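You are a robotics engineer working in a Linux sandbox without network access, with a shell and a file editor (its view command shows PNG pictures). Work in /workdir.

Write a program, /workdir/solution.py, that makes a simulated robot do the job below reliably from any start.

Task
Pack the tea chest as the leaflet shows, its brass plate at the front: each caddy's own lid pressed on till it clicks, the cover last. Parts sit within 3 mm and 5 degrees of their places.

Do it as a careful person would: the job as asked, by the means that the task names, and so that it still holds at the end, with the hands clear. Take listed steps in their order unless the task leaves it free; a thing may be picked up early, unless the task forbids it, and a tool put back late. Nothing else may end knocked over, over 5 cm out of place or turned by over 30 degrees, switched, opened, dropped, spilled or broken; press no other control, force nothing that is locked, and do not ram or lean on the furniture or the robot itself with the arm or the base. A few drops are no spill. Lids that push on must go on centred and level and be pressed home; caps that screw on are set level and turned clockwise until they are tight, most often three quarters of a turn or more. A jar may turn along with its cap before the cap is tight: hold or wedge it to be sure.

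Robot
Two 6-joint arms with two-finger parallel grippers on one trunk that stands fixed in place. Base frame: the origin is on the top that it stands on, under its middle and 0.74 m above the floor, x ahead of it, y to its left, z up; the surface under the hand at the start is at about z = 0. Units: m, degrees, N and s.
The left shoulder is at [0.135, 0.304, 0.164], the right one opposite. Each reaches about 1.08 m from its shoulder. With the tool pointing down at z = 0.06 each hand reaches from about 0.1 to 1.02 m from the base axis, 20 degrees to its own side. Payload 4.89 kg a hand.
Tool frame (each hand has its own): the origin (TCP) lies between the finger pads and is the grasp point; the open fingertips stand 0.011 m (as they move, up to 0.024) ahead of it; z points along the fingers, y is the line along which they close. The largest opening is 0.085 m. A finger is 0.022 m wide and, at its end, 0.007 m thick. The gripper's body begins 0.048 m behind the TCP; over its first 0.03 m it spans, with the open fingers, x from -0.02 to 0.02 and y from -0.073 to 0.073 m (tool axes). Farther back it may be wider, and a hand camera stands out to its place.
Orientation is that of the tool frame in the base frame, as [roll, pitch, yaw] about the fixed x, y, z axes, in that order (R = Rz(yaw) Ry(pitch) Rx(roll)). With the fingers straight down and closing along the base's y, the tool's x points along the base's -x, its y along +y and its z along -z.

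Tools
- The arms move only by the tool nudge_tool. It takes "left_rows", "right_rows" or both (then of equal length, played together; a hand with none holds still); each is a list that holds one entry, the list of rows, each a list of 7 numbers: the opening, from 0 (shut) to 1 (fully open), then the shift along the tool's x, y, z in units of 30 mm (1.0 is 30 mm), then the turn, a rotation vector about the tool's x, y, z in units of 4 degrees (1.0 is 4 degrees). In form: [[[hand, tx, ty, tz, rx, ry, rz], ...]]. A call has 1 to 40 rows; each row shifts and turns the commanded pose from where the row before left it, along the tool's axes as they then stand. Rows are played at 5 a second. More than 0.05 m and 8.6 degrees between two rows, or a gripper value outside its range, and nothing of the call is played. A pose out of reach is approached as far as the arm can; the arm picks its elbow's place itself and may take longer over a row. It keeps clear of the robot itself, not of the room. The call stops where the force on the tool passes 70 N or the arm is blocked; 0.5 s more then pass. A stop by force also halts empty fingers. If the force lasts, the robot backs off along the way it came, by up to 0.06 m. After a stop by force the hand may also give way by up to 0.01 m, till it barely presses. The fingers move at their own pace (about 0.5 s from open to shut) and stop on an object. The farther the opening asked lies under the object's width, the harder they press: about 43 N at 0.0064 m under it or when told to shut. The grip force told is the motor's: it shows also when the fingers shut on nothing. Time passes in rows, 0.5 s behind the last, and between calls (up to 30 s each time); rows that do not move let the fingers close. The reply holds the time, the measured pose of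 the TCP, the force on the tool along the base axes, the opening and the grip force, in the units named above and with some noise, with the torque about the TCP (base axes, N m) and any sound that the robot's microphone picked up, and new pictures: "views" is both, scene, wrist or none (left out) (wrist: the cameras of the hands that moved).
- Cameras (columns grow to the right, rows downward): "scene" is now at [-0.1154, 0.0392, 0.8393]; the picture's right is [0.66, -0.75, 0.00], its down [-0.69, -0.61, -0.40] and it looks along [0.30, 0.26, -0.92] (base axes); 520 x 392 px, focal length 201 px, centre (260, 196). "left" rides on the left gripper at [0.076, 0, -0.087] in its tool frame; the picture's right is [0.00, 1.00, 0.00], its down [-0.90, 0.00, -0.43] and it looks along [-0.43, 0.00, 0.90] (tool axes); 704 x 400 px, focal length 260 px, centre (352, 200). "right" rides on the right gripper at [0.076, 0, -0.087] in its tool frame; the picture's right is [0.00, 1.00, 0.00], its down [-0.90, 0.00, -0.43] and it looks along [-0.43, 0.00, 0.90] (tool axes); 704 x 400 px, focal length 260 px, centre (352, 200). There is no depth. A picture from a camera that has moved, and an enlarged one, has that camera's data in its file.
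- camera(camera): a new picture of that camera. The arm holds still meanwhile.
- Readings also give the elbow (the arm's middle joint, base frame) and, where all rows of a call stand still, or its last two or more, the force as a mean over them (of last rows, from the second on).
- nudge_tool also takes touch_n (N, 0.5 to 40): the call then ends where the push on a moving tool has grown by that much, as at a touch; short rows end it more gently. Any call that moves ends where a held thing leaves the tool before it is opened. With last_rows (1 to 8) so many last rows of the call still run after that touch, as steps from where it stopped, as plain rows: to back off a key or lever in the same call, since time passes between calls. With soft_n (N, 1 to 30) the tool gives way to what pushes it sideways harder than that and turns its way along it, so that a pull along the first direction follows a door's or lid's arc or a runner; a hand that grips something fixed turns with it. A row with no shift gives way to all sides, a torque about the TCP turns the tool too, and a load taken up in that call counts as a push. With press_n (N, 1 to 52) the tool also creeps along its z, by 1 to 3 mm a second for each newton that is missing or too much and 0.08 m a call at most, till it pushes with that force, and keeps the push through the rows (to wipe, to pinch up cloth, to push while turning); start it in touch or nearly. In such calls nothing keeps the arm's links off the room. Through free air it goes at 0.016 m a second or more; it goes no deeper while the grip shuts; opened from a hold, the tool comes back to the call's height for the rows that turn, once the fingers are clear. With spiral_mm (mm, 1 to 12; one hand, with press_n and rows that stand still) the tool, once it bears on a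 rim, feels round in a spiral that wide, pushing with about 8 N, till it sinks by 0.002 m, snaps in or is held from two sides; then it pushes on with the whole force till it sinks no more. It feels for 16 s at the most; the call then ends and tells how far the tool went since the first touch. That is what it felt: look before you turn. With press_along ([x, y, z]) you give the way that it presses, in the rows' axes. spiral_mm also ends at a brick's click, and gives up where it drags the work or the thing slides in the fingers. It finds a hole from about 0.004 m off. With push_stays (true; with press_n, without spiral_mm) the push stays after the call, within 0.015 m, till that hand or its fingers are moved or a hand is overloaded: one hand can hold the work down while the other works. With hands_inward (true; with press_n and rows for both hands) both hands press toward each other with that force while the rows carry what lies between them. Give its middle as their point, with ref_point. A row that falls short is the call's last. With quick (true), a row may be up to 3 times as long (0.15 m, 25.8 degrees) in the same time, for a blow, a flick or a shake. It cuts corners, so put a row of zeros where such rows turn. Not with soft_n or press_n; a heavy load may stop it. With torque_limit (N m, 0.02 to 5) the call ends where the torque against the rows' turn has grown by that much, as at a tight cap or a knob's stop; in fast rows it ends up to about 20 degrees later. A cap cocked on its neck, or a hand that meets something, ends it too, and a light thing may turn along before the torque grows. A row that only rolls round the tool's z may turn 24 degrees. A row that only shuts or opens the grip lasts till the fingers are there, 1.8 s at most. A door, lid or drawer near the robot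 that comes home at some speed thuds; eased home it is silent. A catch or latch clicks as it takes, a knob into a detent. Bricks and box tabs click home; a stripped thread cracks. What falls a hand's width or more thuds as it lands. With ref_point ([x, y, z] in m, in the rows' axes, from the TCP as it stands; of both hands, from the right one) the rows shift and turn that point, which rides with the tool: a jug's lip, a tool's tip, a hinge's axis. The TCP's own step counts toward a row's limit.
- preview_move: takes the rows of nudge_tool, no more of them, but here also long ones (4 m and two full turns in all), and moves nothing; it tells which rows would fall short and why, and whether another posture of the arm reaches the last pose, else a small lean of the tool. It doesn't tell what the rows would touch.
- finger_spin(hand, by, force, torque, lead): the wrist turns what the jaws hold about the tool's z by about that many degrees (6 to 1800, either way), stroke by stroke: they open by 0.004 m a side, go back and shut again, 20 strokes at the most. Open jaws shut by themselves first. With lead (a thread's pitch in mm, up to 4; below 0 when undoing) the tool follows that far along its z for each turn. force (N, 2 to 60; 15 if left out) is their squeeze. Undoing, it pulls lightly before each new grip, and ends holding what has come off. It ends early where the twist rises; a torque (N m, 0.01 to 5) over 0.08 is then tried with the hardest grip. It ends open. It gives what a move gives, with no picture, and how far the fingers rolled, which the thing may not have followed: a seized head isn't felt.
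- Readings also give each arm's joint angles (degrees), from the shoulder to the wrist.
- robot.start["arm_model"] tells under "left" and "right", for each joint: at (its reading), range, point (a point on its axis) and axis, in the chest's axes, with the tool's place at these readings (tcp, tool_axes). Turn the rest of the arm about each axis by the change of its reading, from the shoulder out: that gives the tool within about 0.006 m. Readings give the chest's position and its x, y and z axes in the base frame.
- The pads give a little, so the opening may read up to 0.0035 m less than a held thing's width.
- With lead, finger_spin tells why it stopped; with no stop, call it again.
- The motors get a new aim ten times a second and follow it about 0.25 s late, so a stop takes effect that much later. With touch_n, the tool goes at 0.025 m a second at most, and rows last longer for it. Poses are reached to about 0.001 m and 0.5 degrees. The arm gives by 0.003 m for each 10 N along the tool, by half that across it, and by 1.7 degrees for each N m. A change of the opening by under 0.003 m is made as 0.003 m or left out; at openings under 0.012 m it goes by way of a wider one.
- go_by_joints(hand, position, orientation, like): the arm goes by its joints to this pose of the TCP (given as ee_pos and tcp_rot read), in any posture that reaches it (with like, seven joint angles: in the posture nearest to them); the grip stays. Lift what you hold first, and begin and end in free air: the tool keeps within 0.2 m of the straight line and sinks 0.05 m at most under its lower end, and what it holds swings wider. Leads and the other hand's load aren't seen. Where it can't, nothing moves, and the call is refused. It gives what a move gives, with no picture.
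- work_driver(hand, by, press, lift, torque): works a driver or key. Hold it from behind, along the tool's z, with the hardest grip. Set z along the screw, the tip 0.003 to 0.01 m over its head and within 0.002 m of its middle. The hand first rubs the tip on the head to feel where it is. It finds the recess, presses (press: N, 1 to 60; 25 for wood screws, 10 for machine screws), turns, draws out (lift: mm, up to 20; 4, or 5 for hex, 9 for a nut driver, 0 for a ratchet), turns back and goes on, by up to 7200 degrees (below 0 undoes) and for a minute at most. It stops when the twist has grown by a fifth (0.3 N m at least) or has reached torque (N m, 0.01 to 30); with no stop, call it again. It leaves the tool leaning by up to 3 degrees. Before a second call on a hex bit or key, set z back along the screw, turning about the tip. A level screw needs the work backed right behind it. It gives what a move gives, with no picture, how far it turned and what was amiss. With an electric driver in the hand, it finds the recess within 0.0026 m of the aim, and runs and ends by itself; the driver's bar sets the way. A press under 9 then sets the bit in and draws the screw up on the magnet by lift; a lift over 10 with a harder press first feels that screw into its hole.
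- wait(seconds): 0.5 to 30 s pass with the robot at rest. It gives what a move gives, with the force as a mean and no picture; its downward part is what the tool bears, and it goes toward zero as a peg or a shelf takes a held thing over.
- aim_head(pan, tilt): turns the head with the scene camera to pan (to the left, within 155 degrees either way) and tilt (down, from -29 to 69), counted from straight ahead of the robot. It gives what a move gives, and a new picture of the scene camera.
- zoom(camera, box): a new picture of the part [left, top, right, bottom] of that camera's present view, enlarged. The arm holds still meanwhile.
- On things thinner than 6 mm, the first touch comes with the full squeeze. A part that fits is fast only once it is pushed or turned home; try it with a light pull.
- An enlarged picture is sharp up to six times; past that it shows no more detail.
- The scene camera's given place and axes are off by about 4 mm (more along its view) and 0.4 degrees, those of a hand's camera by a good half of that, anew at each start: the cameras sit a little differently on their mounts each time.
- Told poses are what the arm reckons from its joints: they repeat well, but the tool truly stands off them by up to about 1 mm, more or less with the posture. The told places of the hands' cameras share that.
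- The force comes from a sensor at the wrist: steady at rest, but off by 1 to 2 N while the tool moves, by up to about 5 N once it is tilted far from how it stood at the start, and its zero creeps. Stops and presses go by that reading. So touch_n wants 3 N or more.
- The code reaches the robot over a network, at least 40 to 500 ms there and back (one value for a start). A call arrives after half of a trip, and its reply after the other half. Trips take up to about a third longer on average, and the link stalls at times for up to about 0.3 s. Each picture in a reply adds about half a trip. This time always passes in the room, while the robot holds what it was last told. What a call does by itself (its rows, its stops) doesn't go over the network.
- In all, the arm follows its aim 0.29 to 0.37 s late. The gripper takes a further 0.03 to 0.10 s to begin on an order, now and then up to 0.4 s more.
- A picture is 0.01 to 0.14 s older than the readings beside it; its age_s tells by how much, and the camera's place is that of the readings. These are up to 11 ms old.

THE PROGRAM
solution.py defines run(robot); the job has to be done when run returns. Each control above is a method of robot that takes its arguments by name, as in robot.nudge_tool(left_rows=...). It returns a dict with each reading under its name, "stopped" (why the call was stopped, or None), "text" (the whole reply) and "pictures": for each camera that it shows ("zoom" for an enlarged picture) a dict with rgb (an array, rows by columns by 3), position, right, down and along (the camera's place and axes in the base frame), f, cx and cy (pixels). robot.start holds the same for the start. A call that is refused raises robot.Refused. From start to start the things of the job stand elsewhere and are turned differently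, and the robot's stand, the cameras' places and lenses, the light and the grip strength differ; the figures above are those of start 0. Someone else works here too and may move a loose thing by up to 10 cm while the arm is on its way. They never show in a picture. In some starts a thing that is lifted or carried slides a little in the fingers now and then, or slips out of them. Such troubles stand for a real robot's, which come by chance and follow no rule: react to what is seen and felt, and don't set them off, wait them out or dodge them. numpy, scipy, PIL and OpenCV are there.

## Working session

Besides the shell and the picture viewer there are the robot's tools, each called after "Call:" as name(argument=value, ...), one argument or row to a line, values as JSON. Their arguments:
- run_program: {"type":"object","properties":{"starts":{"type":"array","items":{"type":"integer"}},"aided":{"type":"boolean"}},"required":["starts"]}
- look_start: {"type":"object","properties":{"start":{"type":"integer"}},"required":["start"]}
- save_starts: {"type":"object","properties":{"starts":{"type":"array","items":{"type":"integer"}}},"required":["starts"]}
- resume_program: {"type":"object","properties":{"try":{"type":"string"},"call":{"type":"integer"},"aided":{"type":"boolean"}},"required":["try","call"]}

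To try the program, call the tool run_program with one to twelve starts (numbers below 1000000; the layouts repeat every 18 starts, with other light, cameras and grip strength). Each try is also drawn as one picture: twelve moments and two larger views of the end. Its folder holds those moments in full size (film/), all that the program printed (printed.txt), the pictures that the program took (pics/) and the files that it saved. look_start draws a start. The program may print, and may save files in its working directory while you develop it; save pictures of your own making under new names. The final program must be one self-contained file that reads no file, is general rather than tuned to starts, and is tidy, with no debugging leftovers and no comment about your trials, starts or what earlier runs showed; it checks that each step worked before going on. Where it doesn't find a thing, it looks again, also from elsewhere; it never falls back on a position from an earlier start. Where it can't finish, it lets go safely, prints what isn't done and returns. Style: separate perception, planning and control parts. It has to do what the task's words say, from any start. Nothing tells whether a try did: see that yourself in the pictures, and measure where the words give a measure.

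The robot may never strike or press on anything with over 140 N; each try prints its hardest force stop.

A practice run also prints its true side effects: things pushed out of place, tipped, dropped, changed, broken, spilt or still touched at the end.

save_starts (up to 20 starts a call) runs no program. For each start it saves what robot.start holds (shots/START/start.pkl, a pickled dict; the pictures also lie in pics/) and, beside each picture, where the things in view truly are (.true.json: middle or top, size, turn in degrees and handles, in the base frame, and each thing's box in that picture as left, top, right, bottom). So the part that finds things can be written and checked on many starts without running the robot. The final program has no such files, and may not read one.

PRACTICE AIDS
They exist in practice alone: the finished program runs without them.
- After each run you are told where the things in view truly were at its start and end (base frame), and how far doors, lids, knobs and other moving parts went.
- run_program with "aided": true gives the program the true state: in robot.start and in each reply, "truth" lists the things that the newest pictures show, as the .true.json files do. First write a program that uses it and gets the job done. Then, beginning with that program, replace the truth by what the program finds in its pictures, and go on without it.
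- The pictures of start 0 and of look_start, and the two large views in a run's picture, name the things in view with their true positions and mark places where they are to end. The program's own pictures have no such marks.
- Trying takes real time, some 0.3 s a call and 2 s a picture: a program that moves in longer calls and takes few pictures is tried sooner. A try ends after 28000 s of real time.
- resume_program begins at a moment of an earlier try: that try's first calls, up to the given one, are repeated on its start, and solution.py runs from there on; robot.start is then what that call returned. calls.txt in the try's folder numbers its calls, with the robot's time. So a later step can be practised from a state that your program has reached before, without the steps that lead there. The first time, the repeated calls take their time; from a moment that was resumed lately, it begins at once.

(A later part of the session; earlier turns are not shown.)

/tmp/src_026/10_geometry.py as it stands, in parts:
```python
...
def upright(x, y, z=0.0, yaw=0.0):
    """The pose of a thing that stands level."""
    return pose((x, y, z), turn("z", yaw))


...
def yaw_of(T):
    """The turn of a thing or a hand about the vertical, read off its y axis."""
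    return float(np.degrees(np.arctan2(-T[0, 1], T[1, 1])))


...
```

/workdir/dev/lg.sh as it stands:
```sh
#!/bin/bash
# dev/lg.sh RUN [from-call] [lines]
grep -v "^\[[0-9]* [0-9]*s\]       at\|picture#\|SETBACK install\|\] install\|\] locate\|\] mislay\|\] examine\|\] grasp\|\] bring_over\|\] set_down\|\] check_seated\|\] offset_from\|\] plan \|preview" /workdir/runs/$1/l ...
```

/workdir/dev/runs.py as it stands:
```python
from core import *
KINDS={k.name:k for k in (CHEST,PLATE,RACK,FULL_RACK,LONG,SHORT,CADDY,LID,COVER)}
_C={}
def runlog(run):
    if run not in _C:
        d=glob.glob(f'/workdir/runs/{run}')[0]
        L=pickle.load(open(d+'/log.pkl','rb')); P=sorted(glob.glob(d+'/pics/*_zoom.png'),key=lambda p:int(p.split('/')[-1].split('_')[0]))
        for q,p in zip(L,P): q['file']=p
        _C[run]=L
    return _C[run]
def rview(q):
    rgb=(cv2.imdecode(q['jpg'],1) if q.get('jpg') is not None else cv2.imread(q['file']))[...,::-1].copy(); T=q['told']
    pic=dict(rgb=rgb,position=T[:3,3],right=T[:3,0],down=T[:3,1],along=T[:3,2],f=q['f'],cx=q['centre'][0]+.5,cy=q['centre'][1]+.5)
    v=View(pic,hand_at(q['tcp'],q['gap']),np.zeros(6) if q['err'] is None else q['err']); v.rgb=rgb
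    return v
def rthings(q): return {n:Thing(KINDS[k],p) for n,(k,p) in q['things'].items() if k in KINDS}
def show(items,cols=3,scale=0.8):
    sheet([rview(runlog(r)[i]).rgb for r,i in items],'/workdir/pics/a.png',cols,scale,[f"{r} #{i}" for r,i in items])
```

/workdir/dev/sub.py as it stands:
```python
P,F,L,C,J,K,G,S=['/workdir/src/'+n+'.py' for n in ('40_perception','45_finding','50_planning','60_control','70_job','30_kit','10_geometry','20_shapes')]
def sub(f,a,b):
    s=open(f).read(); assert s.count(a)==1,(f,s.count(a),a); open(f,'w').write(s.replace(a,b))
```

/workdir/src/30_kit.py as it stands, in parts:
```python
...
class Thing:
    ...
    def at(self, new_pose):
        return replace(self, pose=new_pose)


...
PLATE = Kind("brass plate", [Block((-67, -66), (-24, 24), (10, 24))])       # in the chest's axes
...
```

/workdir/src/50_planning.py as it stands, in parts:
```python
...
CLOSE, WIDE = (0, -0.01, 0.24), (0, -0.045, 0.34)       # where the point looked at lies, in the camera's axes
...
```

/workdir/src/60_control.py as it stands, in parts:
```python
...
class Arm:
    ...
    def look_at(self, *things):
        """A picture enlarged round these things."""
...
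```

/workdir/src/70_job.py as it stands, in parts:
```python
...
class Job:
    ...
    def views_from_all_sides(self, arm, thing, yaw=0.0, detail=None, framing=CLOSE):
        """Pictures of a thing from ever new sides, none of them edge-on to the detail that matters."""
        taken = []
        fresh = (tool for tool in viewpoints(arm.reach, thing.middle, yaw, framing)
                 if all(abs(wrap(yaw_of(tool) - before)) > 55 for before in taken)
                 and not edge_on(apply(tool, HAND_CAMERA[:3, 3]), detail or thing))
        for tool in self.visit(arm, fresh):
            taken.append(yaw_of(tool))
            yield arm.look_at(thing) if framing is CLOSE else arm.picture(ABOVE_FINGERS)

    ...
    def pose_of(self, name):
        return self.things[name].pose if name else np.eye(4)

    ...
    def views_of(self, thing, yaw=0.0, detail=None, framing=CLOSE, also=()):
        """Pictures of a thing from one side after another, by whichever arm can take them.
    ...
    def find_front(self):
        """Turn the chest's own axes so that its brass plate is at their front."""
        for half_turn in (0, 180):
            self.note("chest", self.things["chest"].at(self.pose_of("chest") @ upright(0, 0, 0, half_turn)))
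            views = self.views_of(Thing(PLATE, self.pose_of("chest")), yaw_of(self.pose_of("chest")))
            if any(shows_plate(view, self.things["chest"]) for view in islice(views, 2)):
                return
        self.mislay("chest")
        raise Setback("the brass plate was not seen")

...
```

Call:
run_program(
  starts=[24,36,43,46,48,49],
  aided=true,
)

```text
start 24: the program ran to its end; ended at 514 s after 284 calls; force stops 0; side effects: none; picture: runs/037_start24/film.png
truly, at the start (base frame, m): long divider middle [0.287, 0.22, 0.026], turned -90.0 degrees; short divider middle [0.247, 0.22, 0.026], turned -90.0 degrees; short divider middle [0.207, 0.22, 0.026], turned -90.0 degrees; green tea caddy middle [0.29, -0.244, 0.03], turned -85.0 degrees; red tea caddy middle [0.067, -0.197, 0.03], turned -17.0 degrees; yellow tea caddy middle [0.281, -0.16, 0.03], turned -80.0 degrees; blue tea caddy middle [0.115, -0.113, 0.03], turned -102.0 degrees; white tea caddy middle [0.198, -0.363, 0.03], turned -65.0 degrees; black tea caddy middle [0.167, -0.228, 0.03], turned -115.0 degrees; chest cover middle [0.374, 0.201, 0.037], turned -90.0 degrees; green caddy lid middle [0.396, -0.34, 0.008], turned -120.0 degrees; red caddy lid middle [0.372, -0.176, 0.008], turned -83.0 degrees; yellow caddy lid middle [0.412, -0.1, 0.008], turned -90.0 degrees; blue caddy lid middle [0.444, -0.254, 0.008], turned -64.0 degrees; white caddy lid middle [0.447, -0.18, 0.008], turned -90.0 degrees; black caddy lid middle [0.423, -0.02, 0.008], turned 164.0 degrees
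truly, at the end (base frame, m): long divider middle [0.288, -0.016, 0.03], turned -90.0 degrees; short divider middle [0.288, -0.045, 0.03], turned 0.0 degrees; short divider middle [0.288, 0.013, 0.03], turned 0.0 degrees; green tea caddy middle [0.29, -0.244, 0.03], turned -85.0 degrees; red tea caddy middle [0.067, -0.197, 0.03], turned -17.0 degrees; yellow tea caddy middle [0.281, -0.16, 0.03], turned -80.0 degrees; blue tea caddy middle [0.115, -0.113, 0.03], turned -102.0 degrees; white tea caddy middle [0.198, -0.363, 0.03], turned -65.0 degrees; black tea caddy middle [0.167, -0.228, 0.03], turned -115.0 degrees; chest cover middle [0.374, 0.201, 0.037], turned -90.0 degrees; green caddy lid middle [0.396, -0.34, 0.008], turned -120.0 degrees; red caddy lid middle [0.372, -0.176, 0.008], turned -83.0 degrees; yellow caddy lid middle [0.412, -0.1, 0.008], turned -90.0 degrees; blue caddy lid middle [0.444, -0.254, 0.008], turned -64.0 degrees; white caddy lid middle [0.447, -0.18, 0.008], turned -90.0 degrees; black caddy lid middle [0.423, -0.02, 0.008], turned 164.0 degrees
DROP first short divider
first short divider: induced drop
DROP second short divider
second short divider: induced drop
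3 done real 502 cpu 100 sim 513 calls 284 pics 48

start 36: the program ran to its end; ended at 290 s after 194 calls; force stops 0; side effects: none; picture: runs/037_start36/film.png
truly, at the start (base frame, m): long divider middle [0.237, 0.62, 0.026], turned -90.0 degrees; short divider middle [0.197, 0.62, 0.026], turned -90.0 degrees; short divider middle [0.157, 0.62, 0.026], turned -90.0 degrees; green tea caddy middle [0.223, 0.137, 0.03], turned -2.0 degrees; red tea caddy middle [0.061, 0.156, 0.03], turned 16.0 degrees; yellow tea caddy middle [0.242, 0.204, 0.03], turned -90.0 degrees; blue tea caddy middle [0.101, 0.233, 0.03], turned -81.0 degrees; white tea caddy middle [0.183, 0.057, 0.03], turned -105.0 degrees; black tea caddy middle [0.135, 0.147, 0.03], turned -99.0 degrees; chest cover middle [0.339, 0.668, 0.037], turned -96.0 degrees; green caddy lid middle [0.288, 0.023, 0.008], turned -91.0 degrees; red caddy lid middle [0.31, 0.221, 0.008], turned -100.0 degrees; yellow caddy lid middle [0.374, 0.298, 0.008], turned -9.0 degrees; blue caddy lid middle [0.38, 0.133, 0.008], turned -95.0 degrees; white caddy lid middle [0.392, 0.22, 0.008], turned -87.0 degrees; black caddy lid middle [0.374, 0.388, 0.008], turned -83.0 degrees
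truly, at the end (base frame, m): long divider middle [0.237, 0.62, 0.026], turned -90.0 degrees; short divider middle [0.197, 0.62, 0.026], turned -90.0 degrees; short divider middle [0.157, 0.62, 0.026], turned -90.0 degrees; green tea caddy middle [0.223, 0.137, 0.03], turned -2.0 degrees; red tea caddy middle [0.061, 0.156, 0.03], turned 16.0 degrees; yellow tea caddy middle [0.242, 0.204, 0.03], turned -90.0 degrees; blue tea caddy middle [0.101, 0.233, 0.03], turned -81.0 degrees; white tea caddy middle [0.183, 0.057, 0.03], turned -105.0 degrees; black tea caddy middle [0.135, 0.147, 0.03], turned -99.0 degrees; chest cover middle [0.339, 0.668, 0.037], turned -96.0 degrees; green caddy lid middle [0.288, 0.023, 0.008], turned -91.0 degrees; red caddy lid middle [0.31, 0.221, 0.008], turned -100.0 degrees; yellow caddy lid middle [0.374, 0.298, 0.008], turned -9.0 degrees; blue caddy lid middle [0.38, 0.133, 0.008], turned -95.0 degrees; white caddy lid middle [0.392, 0.22, 0.008], turned -87.0 degrees; black caddy lid middle [0.374, 0.388, 0.008], turned -83.0 degrees
taking stock: the brass plate was not seen
taking stock: the brass plate was not seen
taking stock: the brass plate was not seen
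taking stock: the brass plate was not seen
taking stock: the brass plate was not seen
taking stock: the brass plate was not seen
taking stock: the brass plate was not seen
taking stock: the brass plate was not seen
taking stock: the brass plate was not seen
taking stock: the brass plate was not seen
Not done: long divider, first short divider, second short divider, green caddy, red caddy, yellow caddy, blue caddy, white caddy, black caddy, green lid, red lid, yellow lid, blue lid, white lid, black lid, cover
0 done real 205 cpu 14 sim 290 calls 194 pics 59

start 43: the program ran to its end; ended at 279 s after 192 calls; force stops 0; side effects: none; picture: runs/037_start43/film.png
truly, at the start (base frame, m): long divider middle [0.287, 0.67, 0.026], turned -90.0 degrees; short divider middle [0.247, 0.67, 0.026], turned -90.0 degrees; short divider middle [0.207, 0.67, 0.026], turned -90.0 degrees; green tea caddy middle [0.302, 0.204, 0.03], turned -95.0 degrees; red tea caddy middle [0.091, 0.168, 0.03], turned -69.0 degrees; yellow tea caddy middle [0.298, 0.285, 0.03], turned -81.0 degrees; blue tea caddy middle [0.156, 0.3, 0.03], turned -79.0 degrees; white tea caddy middle [0.266, 0.124, 0.03], turned -54.0 degrees; black tea caddy middle [0.188, 0.172, 0.03], turned -88.0 degrees; chest cover middle [0.385, 0.643, 0.037], turned -90.0 degrees; green caddy lid middle [0.442, 0.133, 0.008], turned -92.0 degrees; red caddy lid middle [0.375, 0.285, 0.008], turned -8.0 degrees; yellow caddy lid middle [0.408, 0.355, 0.008], turned 92.0 degrees; blue caddy lid middle [0.392, 0.203, 0.008], turned -90.0 degrees; white caddy lid middle [0.448, 0.271, 0.008], turned -96.0 degrees; black caddy lid middle [0.405, 0.43, 0.008], turned -111.0 degrees
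truly, at the end (base frame, m): long divider middle [0.287, 0.67, 0.026], turned -90.0 degrees; short divider middle [0.247, 0.67, 0.026], turned -90.0 degrees; short divider middle [0.207, 0.67, 0.026], turned -90.0 degrees; green tea caddy middle [0.302, 0.204, 0.03], turned -95.0 degrees; red tea caddy middle [0.091, 0.168, 0.03], turned -69.0 degrees; yellow tea caddy middle [0.298, 0.285, 0.03], turned -81.0 degrees; blue tea caddy middle [0.156, 0.3, 0.03], turned -79.0 degrees; white tea caddy middle [0.266, 0.124, 0.03], turned -54.0 degrees; black tea caddy middle [0.188, 0.172, 0.03], turned -88.0 degrees; chest cover middle [0.385, 0.643, 0.037], turned -90.0 degrees; green caddy lid middle [0.442, 0.133, 0.008], turned -92.0 degrees; red caddy lid middle [0.375, 0.285, 0.008], turned -8.0 degrees; yellow caddy lid middle [0.408, 0.355, 0.008], turned 92.0 degrees; blue caddy lid middle [0.392, 0.203, 0.008], turned -90.0 degrees; white caddy lid middle [0.448, 0.271, 0.008], turned -96.0 degrees; black caddy lid middle [0.405, 0.43, 0.008], turned -111.0 degrees
taking stock: the brass plate was not seen
taking stock: the brass plate was not seen
taking stock: the brass plate was not seen
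taking stock: the brass plate was not seen
taking stock: the brass plate was not seen
taking stock: the brass plate was not seen
taking stock: the brass plate was not seen
taking stock: the brass plate was not seen
taking stock: the brass plate was not seen
taking stock: the brass plate was not seen
Not done: long divider, first short divider, second short divider, green caddy, red caddy, yellow caddy, blue caddy, white caddy, black caddy, green lid, red lid, yellow lid, blue lid, white lid, black lid, cover
0 done real 211 cpu 15 sim 278 calls 192 pics 60

start 46: the program ran to its end; ended at 540 s after 338 calls; force stops 0; side effects: none; picture: runs/037_start46/film.png
truly, at the start (base frame, m): long divider middle [0.287, 0.22, 0.026], turned -90.0 degrees; short divider middle [0.247, 0.22, 0.026], turned -90.0 degrees; short divider middle [0.207, 0.22, 0.026], turned -90.0 degrees; green tea caddy middle [0.296, -0.259, 0.03], turned -90.0 degrees; red tea caddy middle [0.075, -0.249, 0.03], turned -75.0 degrees; yellow tea caddy middle [0.28, -0.162, 0.03], turned -83.0 degrees; blue tea caddy middle [0.159, -0.075, 0.03], turned -105.0 degrees; white tea caddy middle [0.203, -0.335, 0.03], turned -67.0 degrees; black tea caddy middle [0.211, -0.24, 0.03], turned -115.0 degrees; chest cover middle [0.389, 0.218, 0.037], turned -85.0 degrees; green caddy lid middle [0.367, -0.349, 0.008], turned -105.0 degrees; red caddy lid middle [0.373, -0.179, 0.008], turned -87.0 degrees; yellow caddy lid middle [0.436, -0.107, 0.008], turned -72.0 degrees; blue caddy lid middle [0.397, -0.259, 0.008], turned -79.0 degrees; white caddy lid middle [0.447, -0.18, 0.008], turned -90.0 degrees; black caddy lid middle [0.42, 0.04, 0.008], turned -106.0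 degrees
truly, at the end (base frame, m): long divider middle [0.282, -0.01, 0.03], turned -96.0 degrees; short divider middle [0.285, 0.019, 0.03], turned 174.0 degrees; short divider middle [0.279, -0.039, 0.03], turned -5.0 degrees; green tea caddy middle [0.296, -0.259, 0.03], turned -90.0 degrees; red tea caddy middle [0.075, -0.249, 0.03], turned -75.0 degrees; yellow tea caddy middle [0.28, -0.162, 0.03], turned -83.0 degrees; blue tea caddy middle [0.159, -0.075, 0.03], turned -105.0 degrees; white tea caddy middle [0.203, -0.335, 0.03], turned -67.0 degrees; black tea caddy middle [0.211, -0.24, 0.03], turned -115.0 degrees; chest cover middle [0.389, 0.218, 0.037], turned -85.0 degrees; green caddy lid middle [0.367, -0.349, 0.008], turned -105.0 degrees; red caddy lid middle [0.373, -0.179, 0.008], turned -87.0 degrees; yellow caddy lid middle [0.436, -0.107, 0.008], turned -72.0 degrees; blue caddy lid middle [0.397, -0.259, 0.008], turned -79.0 degrees; white caddy lid middle [0.447, -0.18, 0.008], turned -90.0 degrees; black caddy lid middle [0.42, 0.04, 0.008], turned -106.0 degrees
DROP long divider
long divider: induced drop
DROP first short divider
first short divider: induced drop
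first short divider: the chest was not where it had been
DROP second short divider
second short divider: induced drop
3 done real 543 cpu 103 sim 540 calls 338 pics 58

start 48: the program ran to its end; ended at 618 s after 396 calls; force stops 0; side effects: none; picture: runs/037_start48/film.png
truly, at the start (base frame, m): long divider middle [0.337, 0.27, 0.026], turned -90.0 degrees; short divider middle [0.297, 0.27, 0.026], turned -90.0 degrees; short divider middle [0.257, 0.27, 0.026], turned -90.0 degrees; green tea caddy middle [0.328, -0.194, 0.03], turned -91.0 degrees; red tea caddy middle [0.151, -0.239, 0.03], turned -124.0 degrees; yellow tea caddy middle [0.342, -0.121, 0.03], turned -92.0 degrees; blue tea caddy middle [0.182, -0.013, 0.03], turned -124.0 degrees; white tea caddy middle [0.31, -0.307, 0.03], turned -109.0 degrees; black tea caddy middle [0.243, -0.124, 0.03], turned -126.0 degrees; chest cover middle [0.435, 0.262, 0.037], turned -95.0 degrees; green caddy lid middle [0.431, -0.321, 0.008], turned 70.0 degrees; red caddy lid middle [0.409, -0.13, 0.008], turned -90.0 degrees; yellow caddy lid middle [0.482, -0.054, 0.008], turned -119.0 degrees; blue caddy lid middle [0.469, -0.214, 0.008], turned -73.0 degrees; white caddy lid middle [0.484, -0.133, 0.008], turned -89.0 degrees; black caddy lid middle [0.457, 0.056, 0.008], turned -127.0 degrees
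truly, at the end (base frame, m): long divider middle [0.334, 0.036, 0.03], turned -90.0 degrees; short divider middle [0.333, 0.065, 0.03], turned -180.0 degrees; short divider middle [0.334, 0.007, 0.03], turned 1.0 degrees; green tea caddy middle [0.328, -0.194, 0.03], turned -91.0 degrees; red tea caddy middle [0.151, -0.239, 0.03], turned -124.0 degrees; yellow tea caddy middle [0.342, -0.121, 0.03], turned -92.0 degrees; blue tea caddy middle [0.182, -0.013, 0.03], turned -124.0 degrees; white tea caddy middle [0.31, -0.307, 0.03], turned -109.0 degrees; black tea caddy middle [0.243, -0.124, 0.03], turned -126.0 degrees; chest cover middle [0.435, 0.262, 0.037], turned -95.0 degrees; green caddy lid middle [0.431, -0.321, 0.008], turned 70.0 degrees; red caddy lid middle [0.409, -0.13, 0.008], turned -90.0 degrees; yellow caddy lid middle [0.482, -0.054, 0.008], turned -119.0 degrees; blue caddy lid middle [0.469, -0.214, 0.008], turned -73.0 degrees; white caddy lid middle [0.484, -0.133, 0.008], turned -89.0 degrees; black caddy lid middle [0.457, 0.056, 0.008], turned -127.0 degrees
DROP first short divider
first short divider: induced drop
DROP second short divider
second short divider: induced drop
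3 done real 576 cpu 60 sim 617 calls 396 pics 50

start 49: the program ran to its end; ended at 410 s after 196 calls; force stops 0; side effects: none; picture: runs/037_start49/film.png
truly, at the start (base frame, m): long divider middle [0.287, 0.67, 0.026], turned -90.0 degrees; short divider middle [0.247, 0.67, 0.026], turned -90.0 degrees; short divider middle [0.207, 0.67, 0.026], turned -90.0 degrees; green tea caddy middle [0.297, 0.205, 0.03], turned -85.0 degrees; red tea caddy middle [0.129, 0.237, 0.03], turned -77.0 degrees; yellow tea caddy middle [0.298, 0.293, 0.03], turned -80.0 degrees; blue tea caddy middle [0.207, 0.266, 0.03], turned -92.0 degrees; white tea caddy middle [0.214, 0.084, 0.03], turned -101.0 degrees; black tea caddy middle [0.21, 0.181, 0.03], turned -80.0 degrees; chest cover middle [0.407, 0.68, 0.037], turned -90.0 degrees; green caddy lid middle [0.362, 0.125, 0.008], turned -96.0 degrees; red caddy lid middle [0.372, 0.283, 0.008], turned -83.0 degrees; yellow caddy lid middle [0.417, 0.356, 0.008], turned -82.0 degrees; blue caddy lid middle [0.429, 0.175, 0.008], turned -92.0 degrees; white caddy lid middle [0.442, 0.279, 0.008], turned -91.0 degrees; black caddy lid middle [0.404, 0.476, 0.008], turned -86.0 degrees
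truly, at the end (base frame, m): long divider middle [0.287, 0.67, 0.026], turned -90.0 degrees; short divider middle [0.247, 0.67, 0.026], turned -90.0 degrees; short divider middle [0.207, 0.67, 0.026], turned -90.0 degrees; green tea caddy middle [0.297, 0.205, 0.03], turned -85.0 degrees; red tea caddy middle [0.129, 0.237, 0.03], turned -77.0 degrees; yellow tea caddy middle [0.298, 0.293, 0.03], turned -80.0 degrees; blue tea caddy middle [0.207, 0.266, 0.03], turned -92.0 degrees; white tea caddy middle [0.214, 0.084, 0.03], turned -101.0 degrees; black tea caddy middle [0.21, 0.181, 0.03], turned -80.0 degrees; chest cover middle [0.407, 0.68, 0.037], turned -90.0 degrees; green caddy lid middle [0.362, 0.125, 0.008], turned -96.0 degrees; red caddy lid middle [0.372, 0.283, 0.008], turned -83.0 degrees; yellow caddy lid middle [0.417, 0.356, 0.008], turned -82.0 degrees; blue caddy lid middle [0.429, 0.175, 0.008], turned -92.0 degrees; white caddy lid middle [0.442, 0.279, 0.008], turned -91.0 degrees; black caddy lid middle [0.404, 0.476, 0.008], turned -86.0 degrees
taking stock: the brass plate was not seen
taking stock: the brass plate was not seen
taking stock: the brass plate was not seen
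taking stock: the brass plate was not seen
taking stock: the brass plate was not seen
taking stock: the brass plate was not seen
taking stock: the brass plate was not seen
taking stock: the brass plate was not seen
taking stock: the brass plate was not seen
taking stock: the brass plate was not seen
Not done: long divider, first short divider, second short divider, green caddy, red caddy, yellow caddy, blue caddy, white caddy, black caddy, green lid, red lid, yellow lid, blue lid, white lid, black lid, cover
0 done real 268 cpu 14 sim 410 calls 196 pics 41
```

```bash
cd /workdir/dev; for r in 037_start36 037_start43 037_start49; do grep -v "  at (" ../runs/$r/log.txt | sed -n 8,17p | cut -c1-150; done; python3 -c "
from runs import *
show([('037_start36',9),('037_start36',10),('037_start36',11),('037_start43',9),('037_start43',10),('037_start49',9)],3,0.75)"
```

```text
[27 48s]  picture#6 right (216.5,382.7,154.6 y-0.3 t0.2) f575
[30 52s]  picture#7 right (225.9,398.6,154.1 y-60.0 t0.1) f361
[33 56s]  picture#8 right (226.2,368.3,154.4 y60.2 t0.2) f362
[39 72s]  picture#9 left (254.0,384.7,156.4 y-0.1 t14.8) f561
[42 76s]  picture#10 left (244.6,369.7,155.7 y-60.0 t14.9) f348
[45 84s]  picture#11 left (261.4,340.0,146.8 y120.0 t14.8) f385
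[48 89s]  picture#12 left (317.5,377.7,151.8 y150.4 t0.1) f620
[51 98s]  picture#13 left (311.7,402.0,151.3 y-119.6 t0.2) f620
[51 98s] mislay chest
[51 98s] search  
[27 49s]  picture#6 right (274.4,421.4,154.3 y29.8 t0.1) f397
[30 52s]  picture#7 right (275.1,438.9,154.0 y-30.0 t0.2) f393
[33 56s]  picture#8 right (289.5,412.6,154.8 y89.9 t0.1) f429
[34 56s]    preview r (row 11: the arm would meet the other arm; short by 0.004 m and 5.0 de
[35 56s]    preview r (row 14: the arm would meet the other arm; short by 0.006 m and 8.0 de
[41 72s]  picture#9 left (306.6,434.7,155.3 y-0.1 t14.8) f556
[44 76s]  picture#10 left (279.3,449.9,155.3 y-60.1 t0.2) f363
[47 81s]  picture#11 left (279.1,419.5,155.7 y59.9 t0.1) f362
[50 86s]  picture#12 left (368.9,425.7,151.6 y150.3 t0.1) f620
[53 95s]  picture#13 left (362.6,449.3,151.7 y-119.8 t0.1) f620
[27 50s]  picture#6 right (271.8,429.3,154.5 y30.0 t0.2) f397
[30 54s]  picture#7 right (296.0,422.6,154.4 y-60.1 t14.9) f347
[33 59s]  picture#8 right (287.7,420.3,154.5 y90.2 t0.0) f431
[34 59s]    preview r (row 13: the arm would meet the robot's body; short by 0.004 m and 6.0
[40 76s]  picture#9 left (303.3,434.8,154.5 y0.1 t14.8) f554
[43 80s]  picture#10 left (277.0,450.0,155.5 y-60.2 t0.1) f363
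[46 85s]  picture#11 left (294.5,450.1,155.1 y60.1 t14.8) f348
[49 91s]  picture#12 left (367.6,427.2,151.6 y150.2 t0.1) f620
[52 99s]  picture#13 left (361.8,451.0,151.5 y-119.8 t0.3) f620
[52 99s] mislay chest
```

View /workdir/pics/a.png

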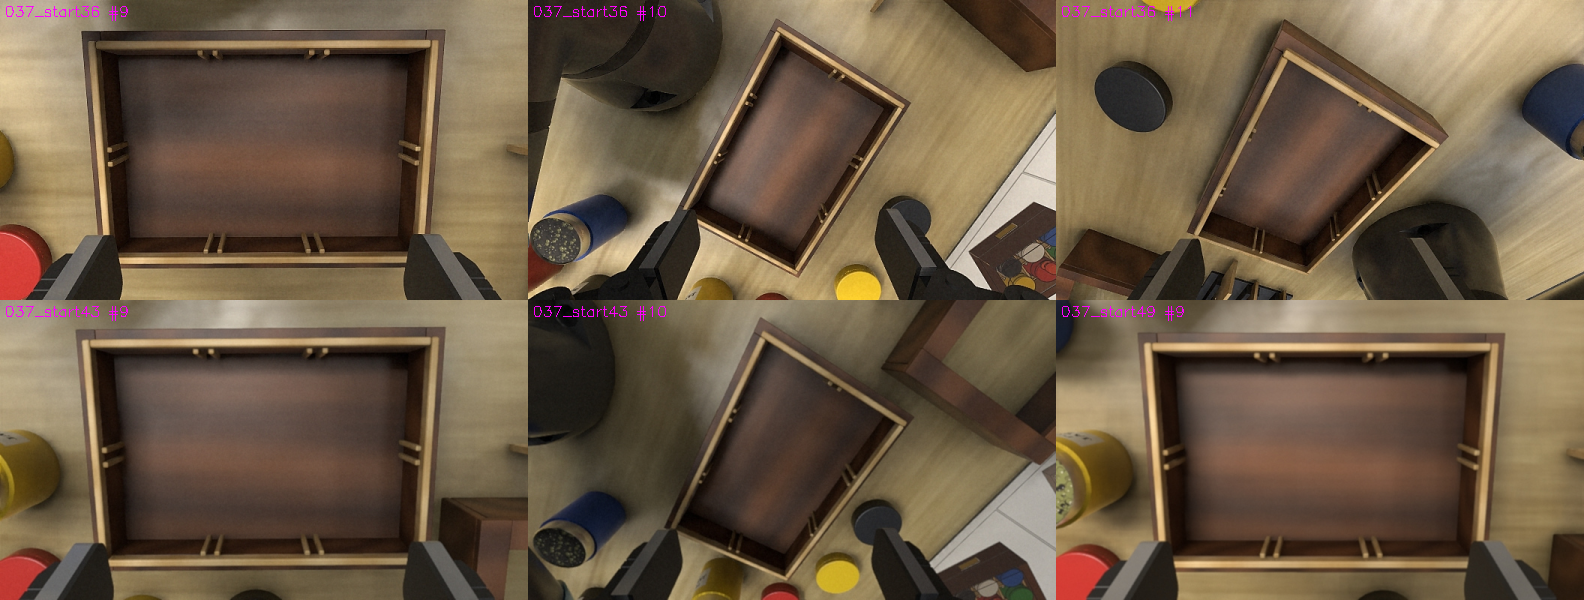

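```bash
cd /workdir/dev; cat > e6.py <<'EOF'
from sub import *
sub(J,'''            views = self.views_of(Thing(PLATE, self.pose_of("chest")), yaw_of(self.pose_of("chest")))
            if any(''','''            plate = Thing(PLATE, self.pose_of("chest"))
            views = (view for aside in (-0.09, 0, 0.09)
                     for view in self.views_of(plate.at(plate.pose @ upright(0, aside)), yaw_of(plate.pose), plate))
            if any(''')
sub(J,"yield arm.look_at(thing) if framing is CLOSE","yield arm.look_at(thing, detail or thing) if framing is CLOSE")
EOF
python3 e6.py; for r in 037_start24 037_start46 037_start48; do echo == $r; ./lg.sh $r 0 200 | grep -v "refit\|offset_from\|set_down\|plan_relay" | cut -c1-175; done
```

```text
== 037_start24
[0 0s] search 
[40 57s] -> left pick (287.8,171.0,44.9 y-89.8 t0.0) drop (287.7,-64.1,48.9 y-89.8 t0.0) w 0.004 open 0.009 R 0 chest
[46 69s] gap 0.004
[50 73s] fit#13 fit_held long 0.85 (287.8,-51.4,99.2 y0.1 t0.1)  err[-0.2 -1.4 0.2] dyaw 0.1 TILT 0 long
[78 113s] -> left pick (247.6,197.2,44.9 y-89.8 t0.0) drop (309.8,11.9,48.6 y0.2 t0.0) w 0.004 open 0.02 R 0 chest
[84 125s] gap 0.004
[85 126s] DROP first short 1 of 3
[96 142s] ANYHOW short 0.2 round [247. 219. 26.] s0.83 at [255.6 221.7 27.2] tilt 163 err[ 7.6 -0.3 1.2] dyaw 0.7 TILT 3 short
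[105 169s] ANYHOW short 0.05 round [256. 222. 27.] s0.89 at [248.3 221. 25.4] tilt 3 err[ 0.3 -1. -0.6] dyaw 0.6 TILT 3 short
[106 169s] -> left pick (207.4,196.8,44.9 y-89.9 t0.0) drop (309.8,11.9,48.6 y0.2 t0.0) w 0.004 open 0.02 R 0 chest
[112 196s] gap 0.004
[116 201s] fit#24 fit_held short 0.88 (322.2,10.3,99.2 y89.9 t0.2)  err[ 0.2 -1.8 0.2] dyaw -0.1 TILT 0 short
[156 258s] ANYHOW short 0.2 round [248. 221. 25.] s0.82 at [255.5 221.1 26.8] tilt 163 err[ 7.5 -0.9 0.8] dyaw 0.6 TILT 3 short
[165 284s] ANYHOW short 0.05 round [255. 221. 27.] s0.88 at [248.3 220.9 25.9] tilt 3 err[ 0.3 -1.1 -0.1] dyaw 0.7 TILT 3 short
[166 284s] -> left pick (249.9,208.3,57.6 y-89.3 t2.8) drop (247.5,207.2,57.9 y-89.8 t0.0) w 0.004 open 0.02 R 0 rack
[172 312s] gap 0.004
[176 314s] fit#33 fit_held short 0.77 (246.8,183.9,100.5 y0.1 t0.1)  err[-0.2 -1.1 -0.5] dyaw 0.1 TILT 1 short
[191 336s] -> left pick (244.5,197.8,44.9 y-89.9 t0.0) drop (310.2,-46.0,48.8 y0.0 t0.0) w 0.004 open 0.02 R 0 chest
[197 348s] gap 0.004
[198 350s] DROP second short 1 of 3
[209 366s] ANYHOW short 0.2 round [244. 220. 26.] s0.76 at [247.2 221.7 26.5] tilt 7 err[ 1.2 -1.3 0.5] dyaw -0.0 TILT 4 short
[218 398s] ANYHOW short 0.05 round [247. 222. 26.] s0.86 at [246.1 221.8 25.9] tilt 4 err[ 0.1 -1.2 -0.1] dyaw 0.1 TILT 4 short
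[219 398s] -> left pick (243.6,209.8,57.7 y-89.9 t4.4) drop (247.0,207.3,57.9 y-89.9 t0.0) w 0.004 open 0.02 R 0 rack
[225 429s] gap 0.004
[229 432s] fit#43 fit_held short 0.82 (246.8,184.5,99.9 y-180.0 t0.0)  err[-0.2 -1.5 -0.1] dyaw 0.0 TILT 0 short
[244 453s] -> left pick (247.6,198.3,44.9 y-89.9 t0.0) drop (310.2,-46.0,48.8 y0.0 t0.0) w 0.004 open 0.02 R 0 chest
[250 464s] gap 0.004
[254 469s] fit#46 fit_held short 0.87 (322.2,-47.4,98.7 y-90.1 t0.2)  err[ 0.2 -1.5 0.7] dyaw -0.1 TILT 0 short
[284 513s] END ['first short', 'long', 'second short'] real 502 cpu 100
== 037_start46
[0 0s] search 
[40 50s] -> left pick (287.7,221.7,44.9 y90.0 t0.0) drop (288.1,-13.6,48.9 y89.9 t0.0) w 0.004 open 0.02 R 0 chest
[46 60s] gap 0.004
[47 62s] DROP long 3 of 5
[58 75s] ANYHOW long 0.2 round [287. 143. 22.] s0.74 at [287.9 219.5 25.6] tilt 0 err[ 0.9 1.5 -0.4] dyaw -0.0 TILT 1 long
[67 103s] ANYHOW long 0.05 round [288. 220. 26.] s0.73 at [287.8 219.2 25.8] tilt 0 err[ 0.8 1.2 -0.2] dyaw -0.1 TILT 1 long
[71 130s] -> left pick (287.6,219.1,44.8 y89.9 t0.0) drop (288.1,-13.6,48.9 y89.9 t0.0) w 0.004 open 0.02 R 0 chest
[77 144s] gap 0.004
[81 147s] fit#21 fit_held long 0.94 (287.5,20.8,99.7 y-179.8 t0.2)  err[ 0.4 1.8 -0.3] dyaw 0.2 TILT 0 long
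[118 190s] -> left pick (247.7,199.9,44.9 y89.9 t0.0) drop (266.2,16.5,49.0 y-0.2 t0.0) w 0.004 open 0.02 R 0 chest
[124 201s] gap 0.004
[125 205s] DROP first short 16 of 18
[136 216s] ANYHOW short 0.2 round [288. 16. 30.] s0.92 at [288.1 -3.4 53. ] tilt 49 err[ 1.1 1.6 -0. ] dyaw 0.2 TILT 49 short
[145 238s] ANYHOW short 0.05 round [288. -3. 53.] s0.94 at [288.2 -3.4 53.2] tilt 48 err[1.2 1.6 0.2] dyaw 0.2 TILT 49 short
[146 238s] -> left pick (330.3,-7.5,86.2 y0.2 t23.5) drop (287.8,263.5,55.9 y89.9 t0.0) w 0.004 open 0.048 R 25 rack
[152 258s] gap 0.004
[156 263s] fit#32 fit_held short 0.80 (288.6,256.6,100.2 y-180.0 t0.3)  err[-0.3 2.5 4.2] dyaw 0.0 TILT 2 short
[163 273s] stop row 3 (left hand): touch None gap 0.004 0.0853
[171 285s] -> left pick (288.4,198.0,44.9 y89.8 t0.0) drop (266.2,16.5,49.0 y-0.2 t0.0) w 0.004 open 0.02 R 0 chest
[177 299s] gap 0.004
[181 303s] fit#35 fit_held short 0.90 (324.0,17.1,100.3 y89.8 t0.1)  err[2. 2.1 0.3] dyaw -0.2 TILT 0 short
[181 303s] SETBACK bring_over the chest was not where it had been
[181 303s] search 
[206 341s] fit#42 fit_held short 0.89 (318.5,19.3,99.6 y85.3 t0.1)  err[ 0.5 1.4 -0.4] dyaw 0.3 TILT 0 short
[242 382s] -> left pick (207.7,199.5,44.9 y89.9 t0.0) drop (260.6,-35.2,48.8 y-5.1 t0.0) w 0.004 open 0.02 R 0 chest
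[248 392s] gap 0.004
[249 394s] DROP second short 4 of 6
[260 406s] ANYHOW short 0.2 round [234. 164. 22.] s0.96 at [234.8 194.7 17.4] tilt 51 err[ 0.8 1.7 -0.6] dyaw -0.4 TILT 55 short
[269 428s] ANYHOW short 0.05 round [235. 195. 17.] s0.92 at [234.7 194.5 17.3] tilt 51 err[ 0.7 1.5 -0.7] dyaw 0.1 TILT 55 short
[270 428s] -> left pick (226.1,206.1,47.6 y-89.8 t10.8) drop (247.4,209.6,48.9 y89.9 t0.0) w 0.004 open 0.068 R 40 rack
[276 453s] gap 0.004
[280 460s] fit#53 fit_held short 0.92 (248.2,258.6,99.7 y180.0 t0.3)  err[ 0.2 1.7 -1.3] dyaw 0.0 TILT 0 short
[296 482s] -> left pick (247.7,198.6,44.9 y89.6 t0.0) drop (260.6,-35.2,48.8 y-5.1 t0.0) w 0.004 open 0.02 R 0 chest
[302 496s] gap 0.004
[306 501s] fit#56 fit_held short 0.85 (317.8,-39.8,100.4 y84.9 t0.1)  err[1.8 1.1 0.4] dyaw -0.1 TILT 0 short
[338 540s] END ['first short', 'long', 'second short'] real 543 cpu 103
== 037_start48
[0 0s] search 
[43 68s] -> left pick (337.3,268.9,44.9 y-89.6 t0.0) drop (337.3,33.7,48.9 y-89.7 t0.0) w 0.004 open 0.02 R 0 chest
[49 80s] gap 0.004
[53 84s] fit#14 fit_held long 0.84 (337.1,-1.8,98.9 y0.4 t0.1)  err[ 0.1 -1.8 -0.1] dyaw 0.4 TILT 0 long
[80 125s] -> left pick (297.2,290.8,44.9 y-89.6 t0.0) drop (315.0,63.4,48.7 y0.4 t0.0) w 0.004 open 0.02 R 0 chest
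[86 138s] gap 0.004
[87 142s] DROP first short 13 of 15
[98 156s] ANYHOW short 0.2 round [337. 78. 22.] s0.91 at [311.2 168.9 25.3] tilt 84 err[ 0.2 -1.1 0.3] dyaw -0.1 TILT 87 short
[107 178s] ANYHOW short 0.05 round [311. 169. 25.] s0.89 at [311.7 169.4 26.3] tilt 83 err[ 0.7 -0.6 1.3] dyaw -0.1 TILT 87 short
[120 213s] -> left pick (317.0,166.7,54.0 y-64.4 t9.3) drop (321.9,20.0,230.0 y0.0 t45.0) w 0.044 open 0.06 G R 0 None
[120 213s] -> right pick (283.6,-37.4,217.7 y39.2 t45.0) drop (298.0,226.8,57.9 y90.4 t0.0) w 0.004 open 0.02 R 0 rack
[126 226s] gap 0.044
[126 226s] hand_over
[129 231s] fit#28 fit_held short 0.55 (317.8,18.1,198.3 y112.1 t45.2)  err[-2.2 -0.5 1.8] dyaw 0.1 TILT 49 short
[141 256s] fit#29 fit_held short 0.62 (298.7,301.8,208.9 y-179.7 t0.1)  err[ 0.7 -6.2 1.9] dyaw 0.3 TILT 0 short
[159 291s] -> left pick (298.5,297.4,44.9 y-89.6 t0.0) drop (316.2,64.3,48.7 y0.3 t0.0) w 0.004 open 0.02 R 0 chest
[165 303s] gap 0.004
[169 309s] fit#32 fit_held short 0.79 (373.1,63.2,99.8 y-90.0 t0.1)  err[ 1.1 -1.8 -0.2] dyaw 0.0 TILT 0 short
[202 356s] -> left pick (257.4,246.9,44.9 y-89.7 t0.0) drop (359.3,5.9,48.6 y0.6 t0.0) w 0.004 open 0.02 R 0 chest
[208 370s] gap 0.004
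[209 374s] DROP second short 13 of 15
[220 388s] ANYHOW short 0.2 round [330. 27. 22.] s0.90 at [247.6 97.2 28.4] tilt 92 err[-0.4 -1.8 0.4] dyaw 0.4 TILT 89 short
[229 411s] ANYHOW short 0.05 round [248. 97. 28.] s0.84 at [248.5 97.7 28.7] tilt 90 err[ 0.5 -1.3 0.7] dyaw 0.6 TILT 89 short
[304 411s] -> left pick (234.6,97.9,37.1 y-1.2 t1.3) drop (320.0,-4.3,225.7 y90.0 t45.0) w 0.044 open 0.06 R 0 None
[304 411s] -> right pick (320.0,-52.0,234.5 y90.0 t45.0) drop (300.6,-38.2,248.2 y0.0 t45.0) w 0.044 open 0.06 R 0 None
[304 411s] -> left pick (326.0,29.9,225.2 y67.8 t45.0) drop (298.7,257.3,57.9 y-89.9 t0.0) w 0.004 open 0.02 R 0 rack
[310 463s] gap 0.044
[310 463s] hand_over
[313 469s] fit#43 fit_held short 0.70 (341.6,-1.1,212.6 y179.9 t89.9)  err[-0.4 -1.1 1.6] dyaw -0.1 TILT 90 short
[320 488s] hand_over
[323 494s] fit#44 fit_held short 0.82 (319.4,-14.3,194.9 y140.8 t45.0)  err[ 0.3 -0.7 1.5] dyaw -0.2 TILT 44 short
[334 518s] fit#45 fit_held short 0.81 (299.4,231.9,214.7 y-0.1 t0.1)  err[ 0.4 -1.1 0.7] dyaw -0.1 TILT 0 short
[349 542s] -> left pick (297.5,290.1,44.9 y-89.1 t0.0) drop (315.3,5.5,48.6 y0.6 t0.0) w 0.004 open 0.02 R 0 chest
[355 555s] gap 0.004
[359 560s] fit#48 fit_held short 0.77 (372.3,4.7,99.3 y90.4 t0.1)  err[ 0.4 -1.3 0.3] dyaw 0.4 TILT 0 short
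[396 617s] END ['first short', 'long', 'second short'] real 576 cpu 60
```

```bash
cd /workdir && wc -l src/*.py && cat dev/build.sh dev/mkdrop.sh && cat dev/e6.py | cut -c1-200
```

```text
    21 src/00_header.py
    72 src/10_geometry.py
   105 src/20_shapes.py
   137 src/30_kit.py
   223 src/40_perception.py
   269 src/45_finding.py
   227 src/46_fallen.py
   483 src/50_planning.py
   268 src/60_control.py
   666 src/70_job.py
  2471 total
#!/bin/bash
cd /workdir; cat src/*.py > solution.py; [ "$1" = dev ] && cat dev/hook.py >> solution.py; python3 -m py_compile solution.py && wc -l solution.py
#!/bin/bash
cd /workdir; dev/build.sh dev; cat dev/hook_drop.py >> solution.py; echo "$1" >> solution.py; python3 -m py_compile solution.py
from sub import *
sub(J,'''            views = self.views_of(Thing(PLATE, self.pose_of("chest")), yaw_of(self.pose_of("chest")))
            if any(''','''            plate = Thing(PLATE, self.pose_of("chest"))
            views = (view for aside in (-0.09, 0, 0.09)
                     for view in self.views_of(plate.at(plate.pose @ upright(0, aside)), yaw_of(plate.pose), plate))
            if any(''')
sub(J,"yield arm.look_at(thing) if framing is CLOSE","yield arm.look_at(thing, detail or thing) if framing is CLOSE")
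```

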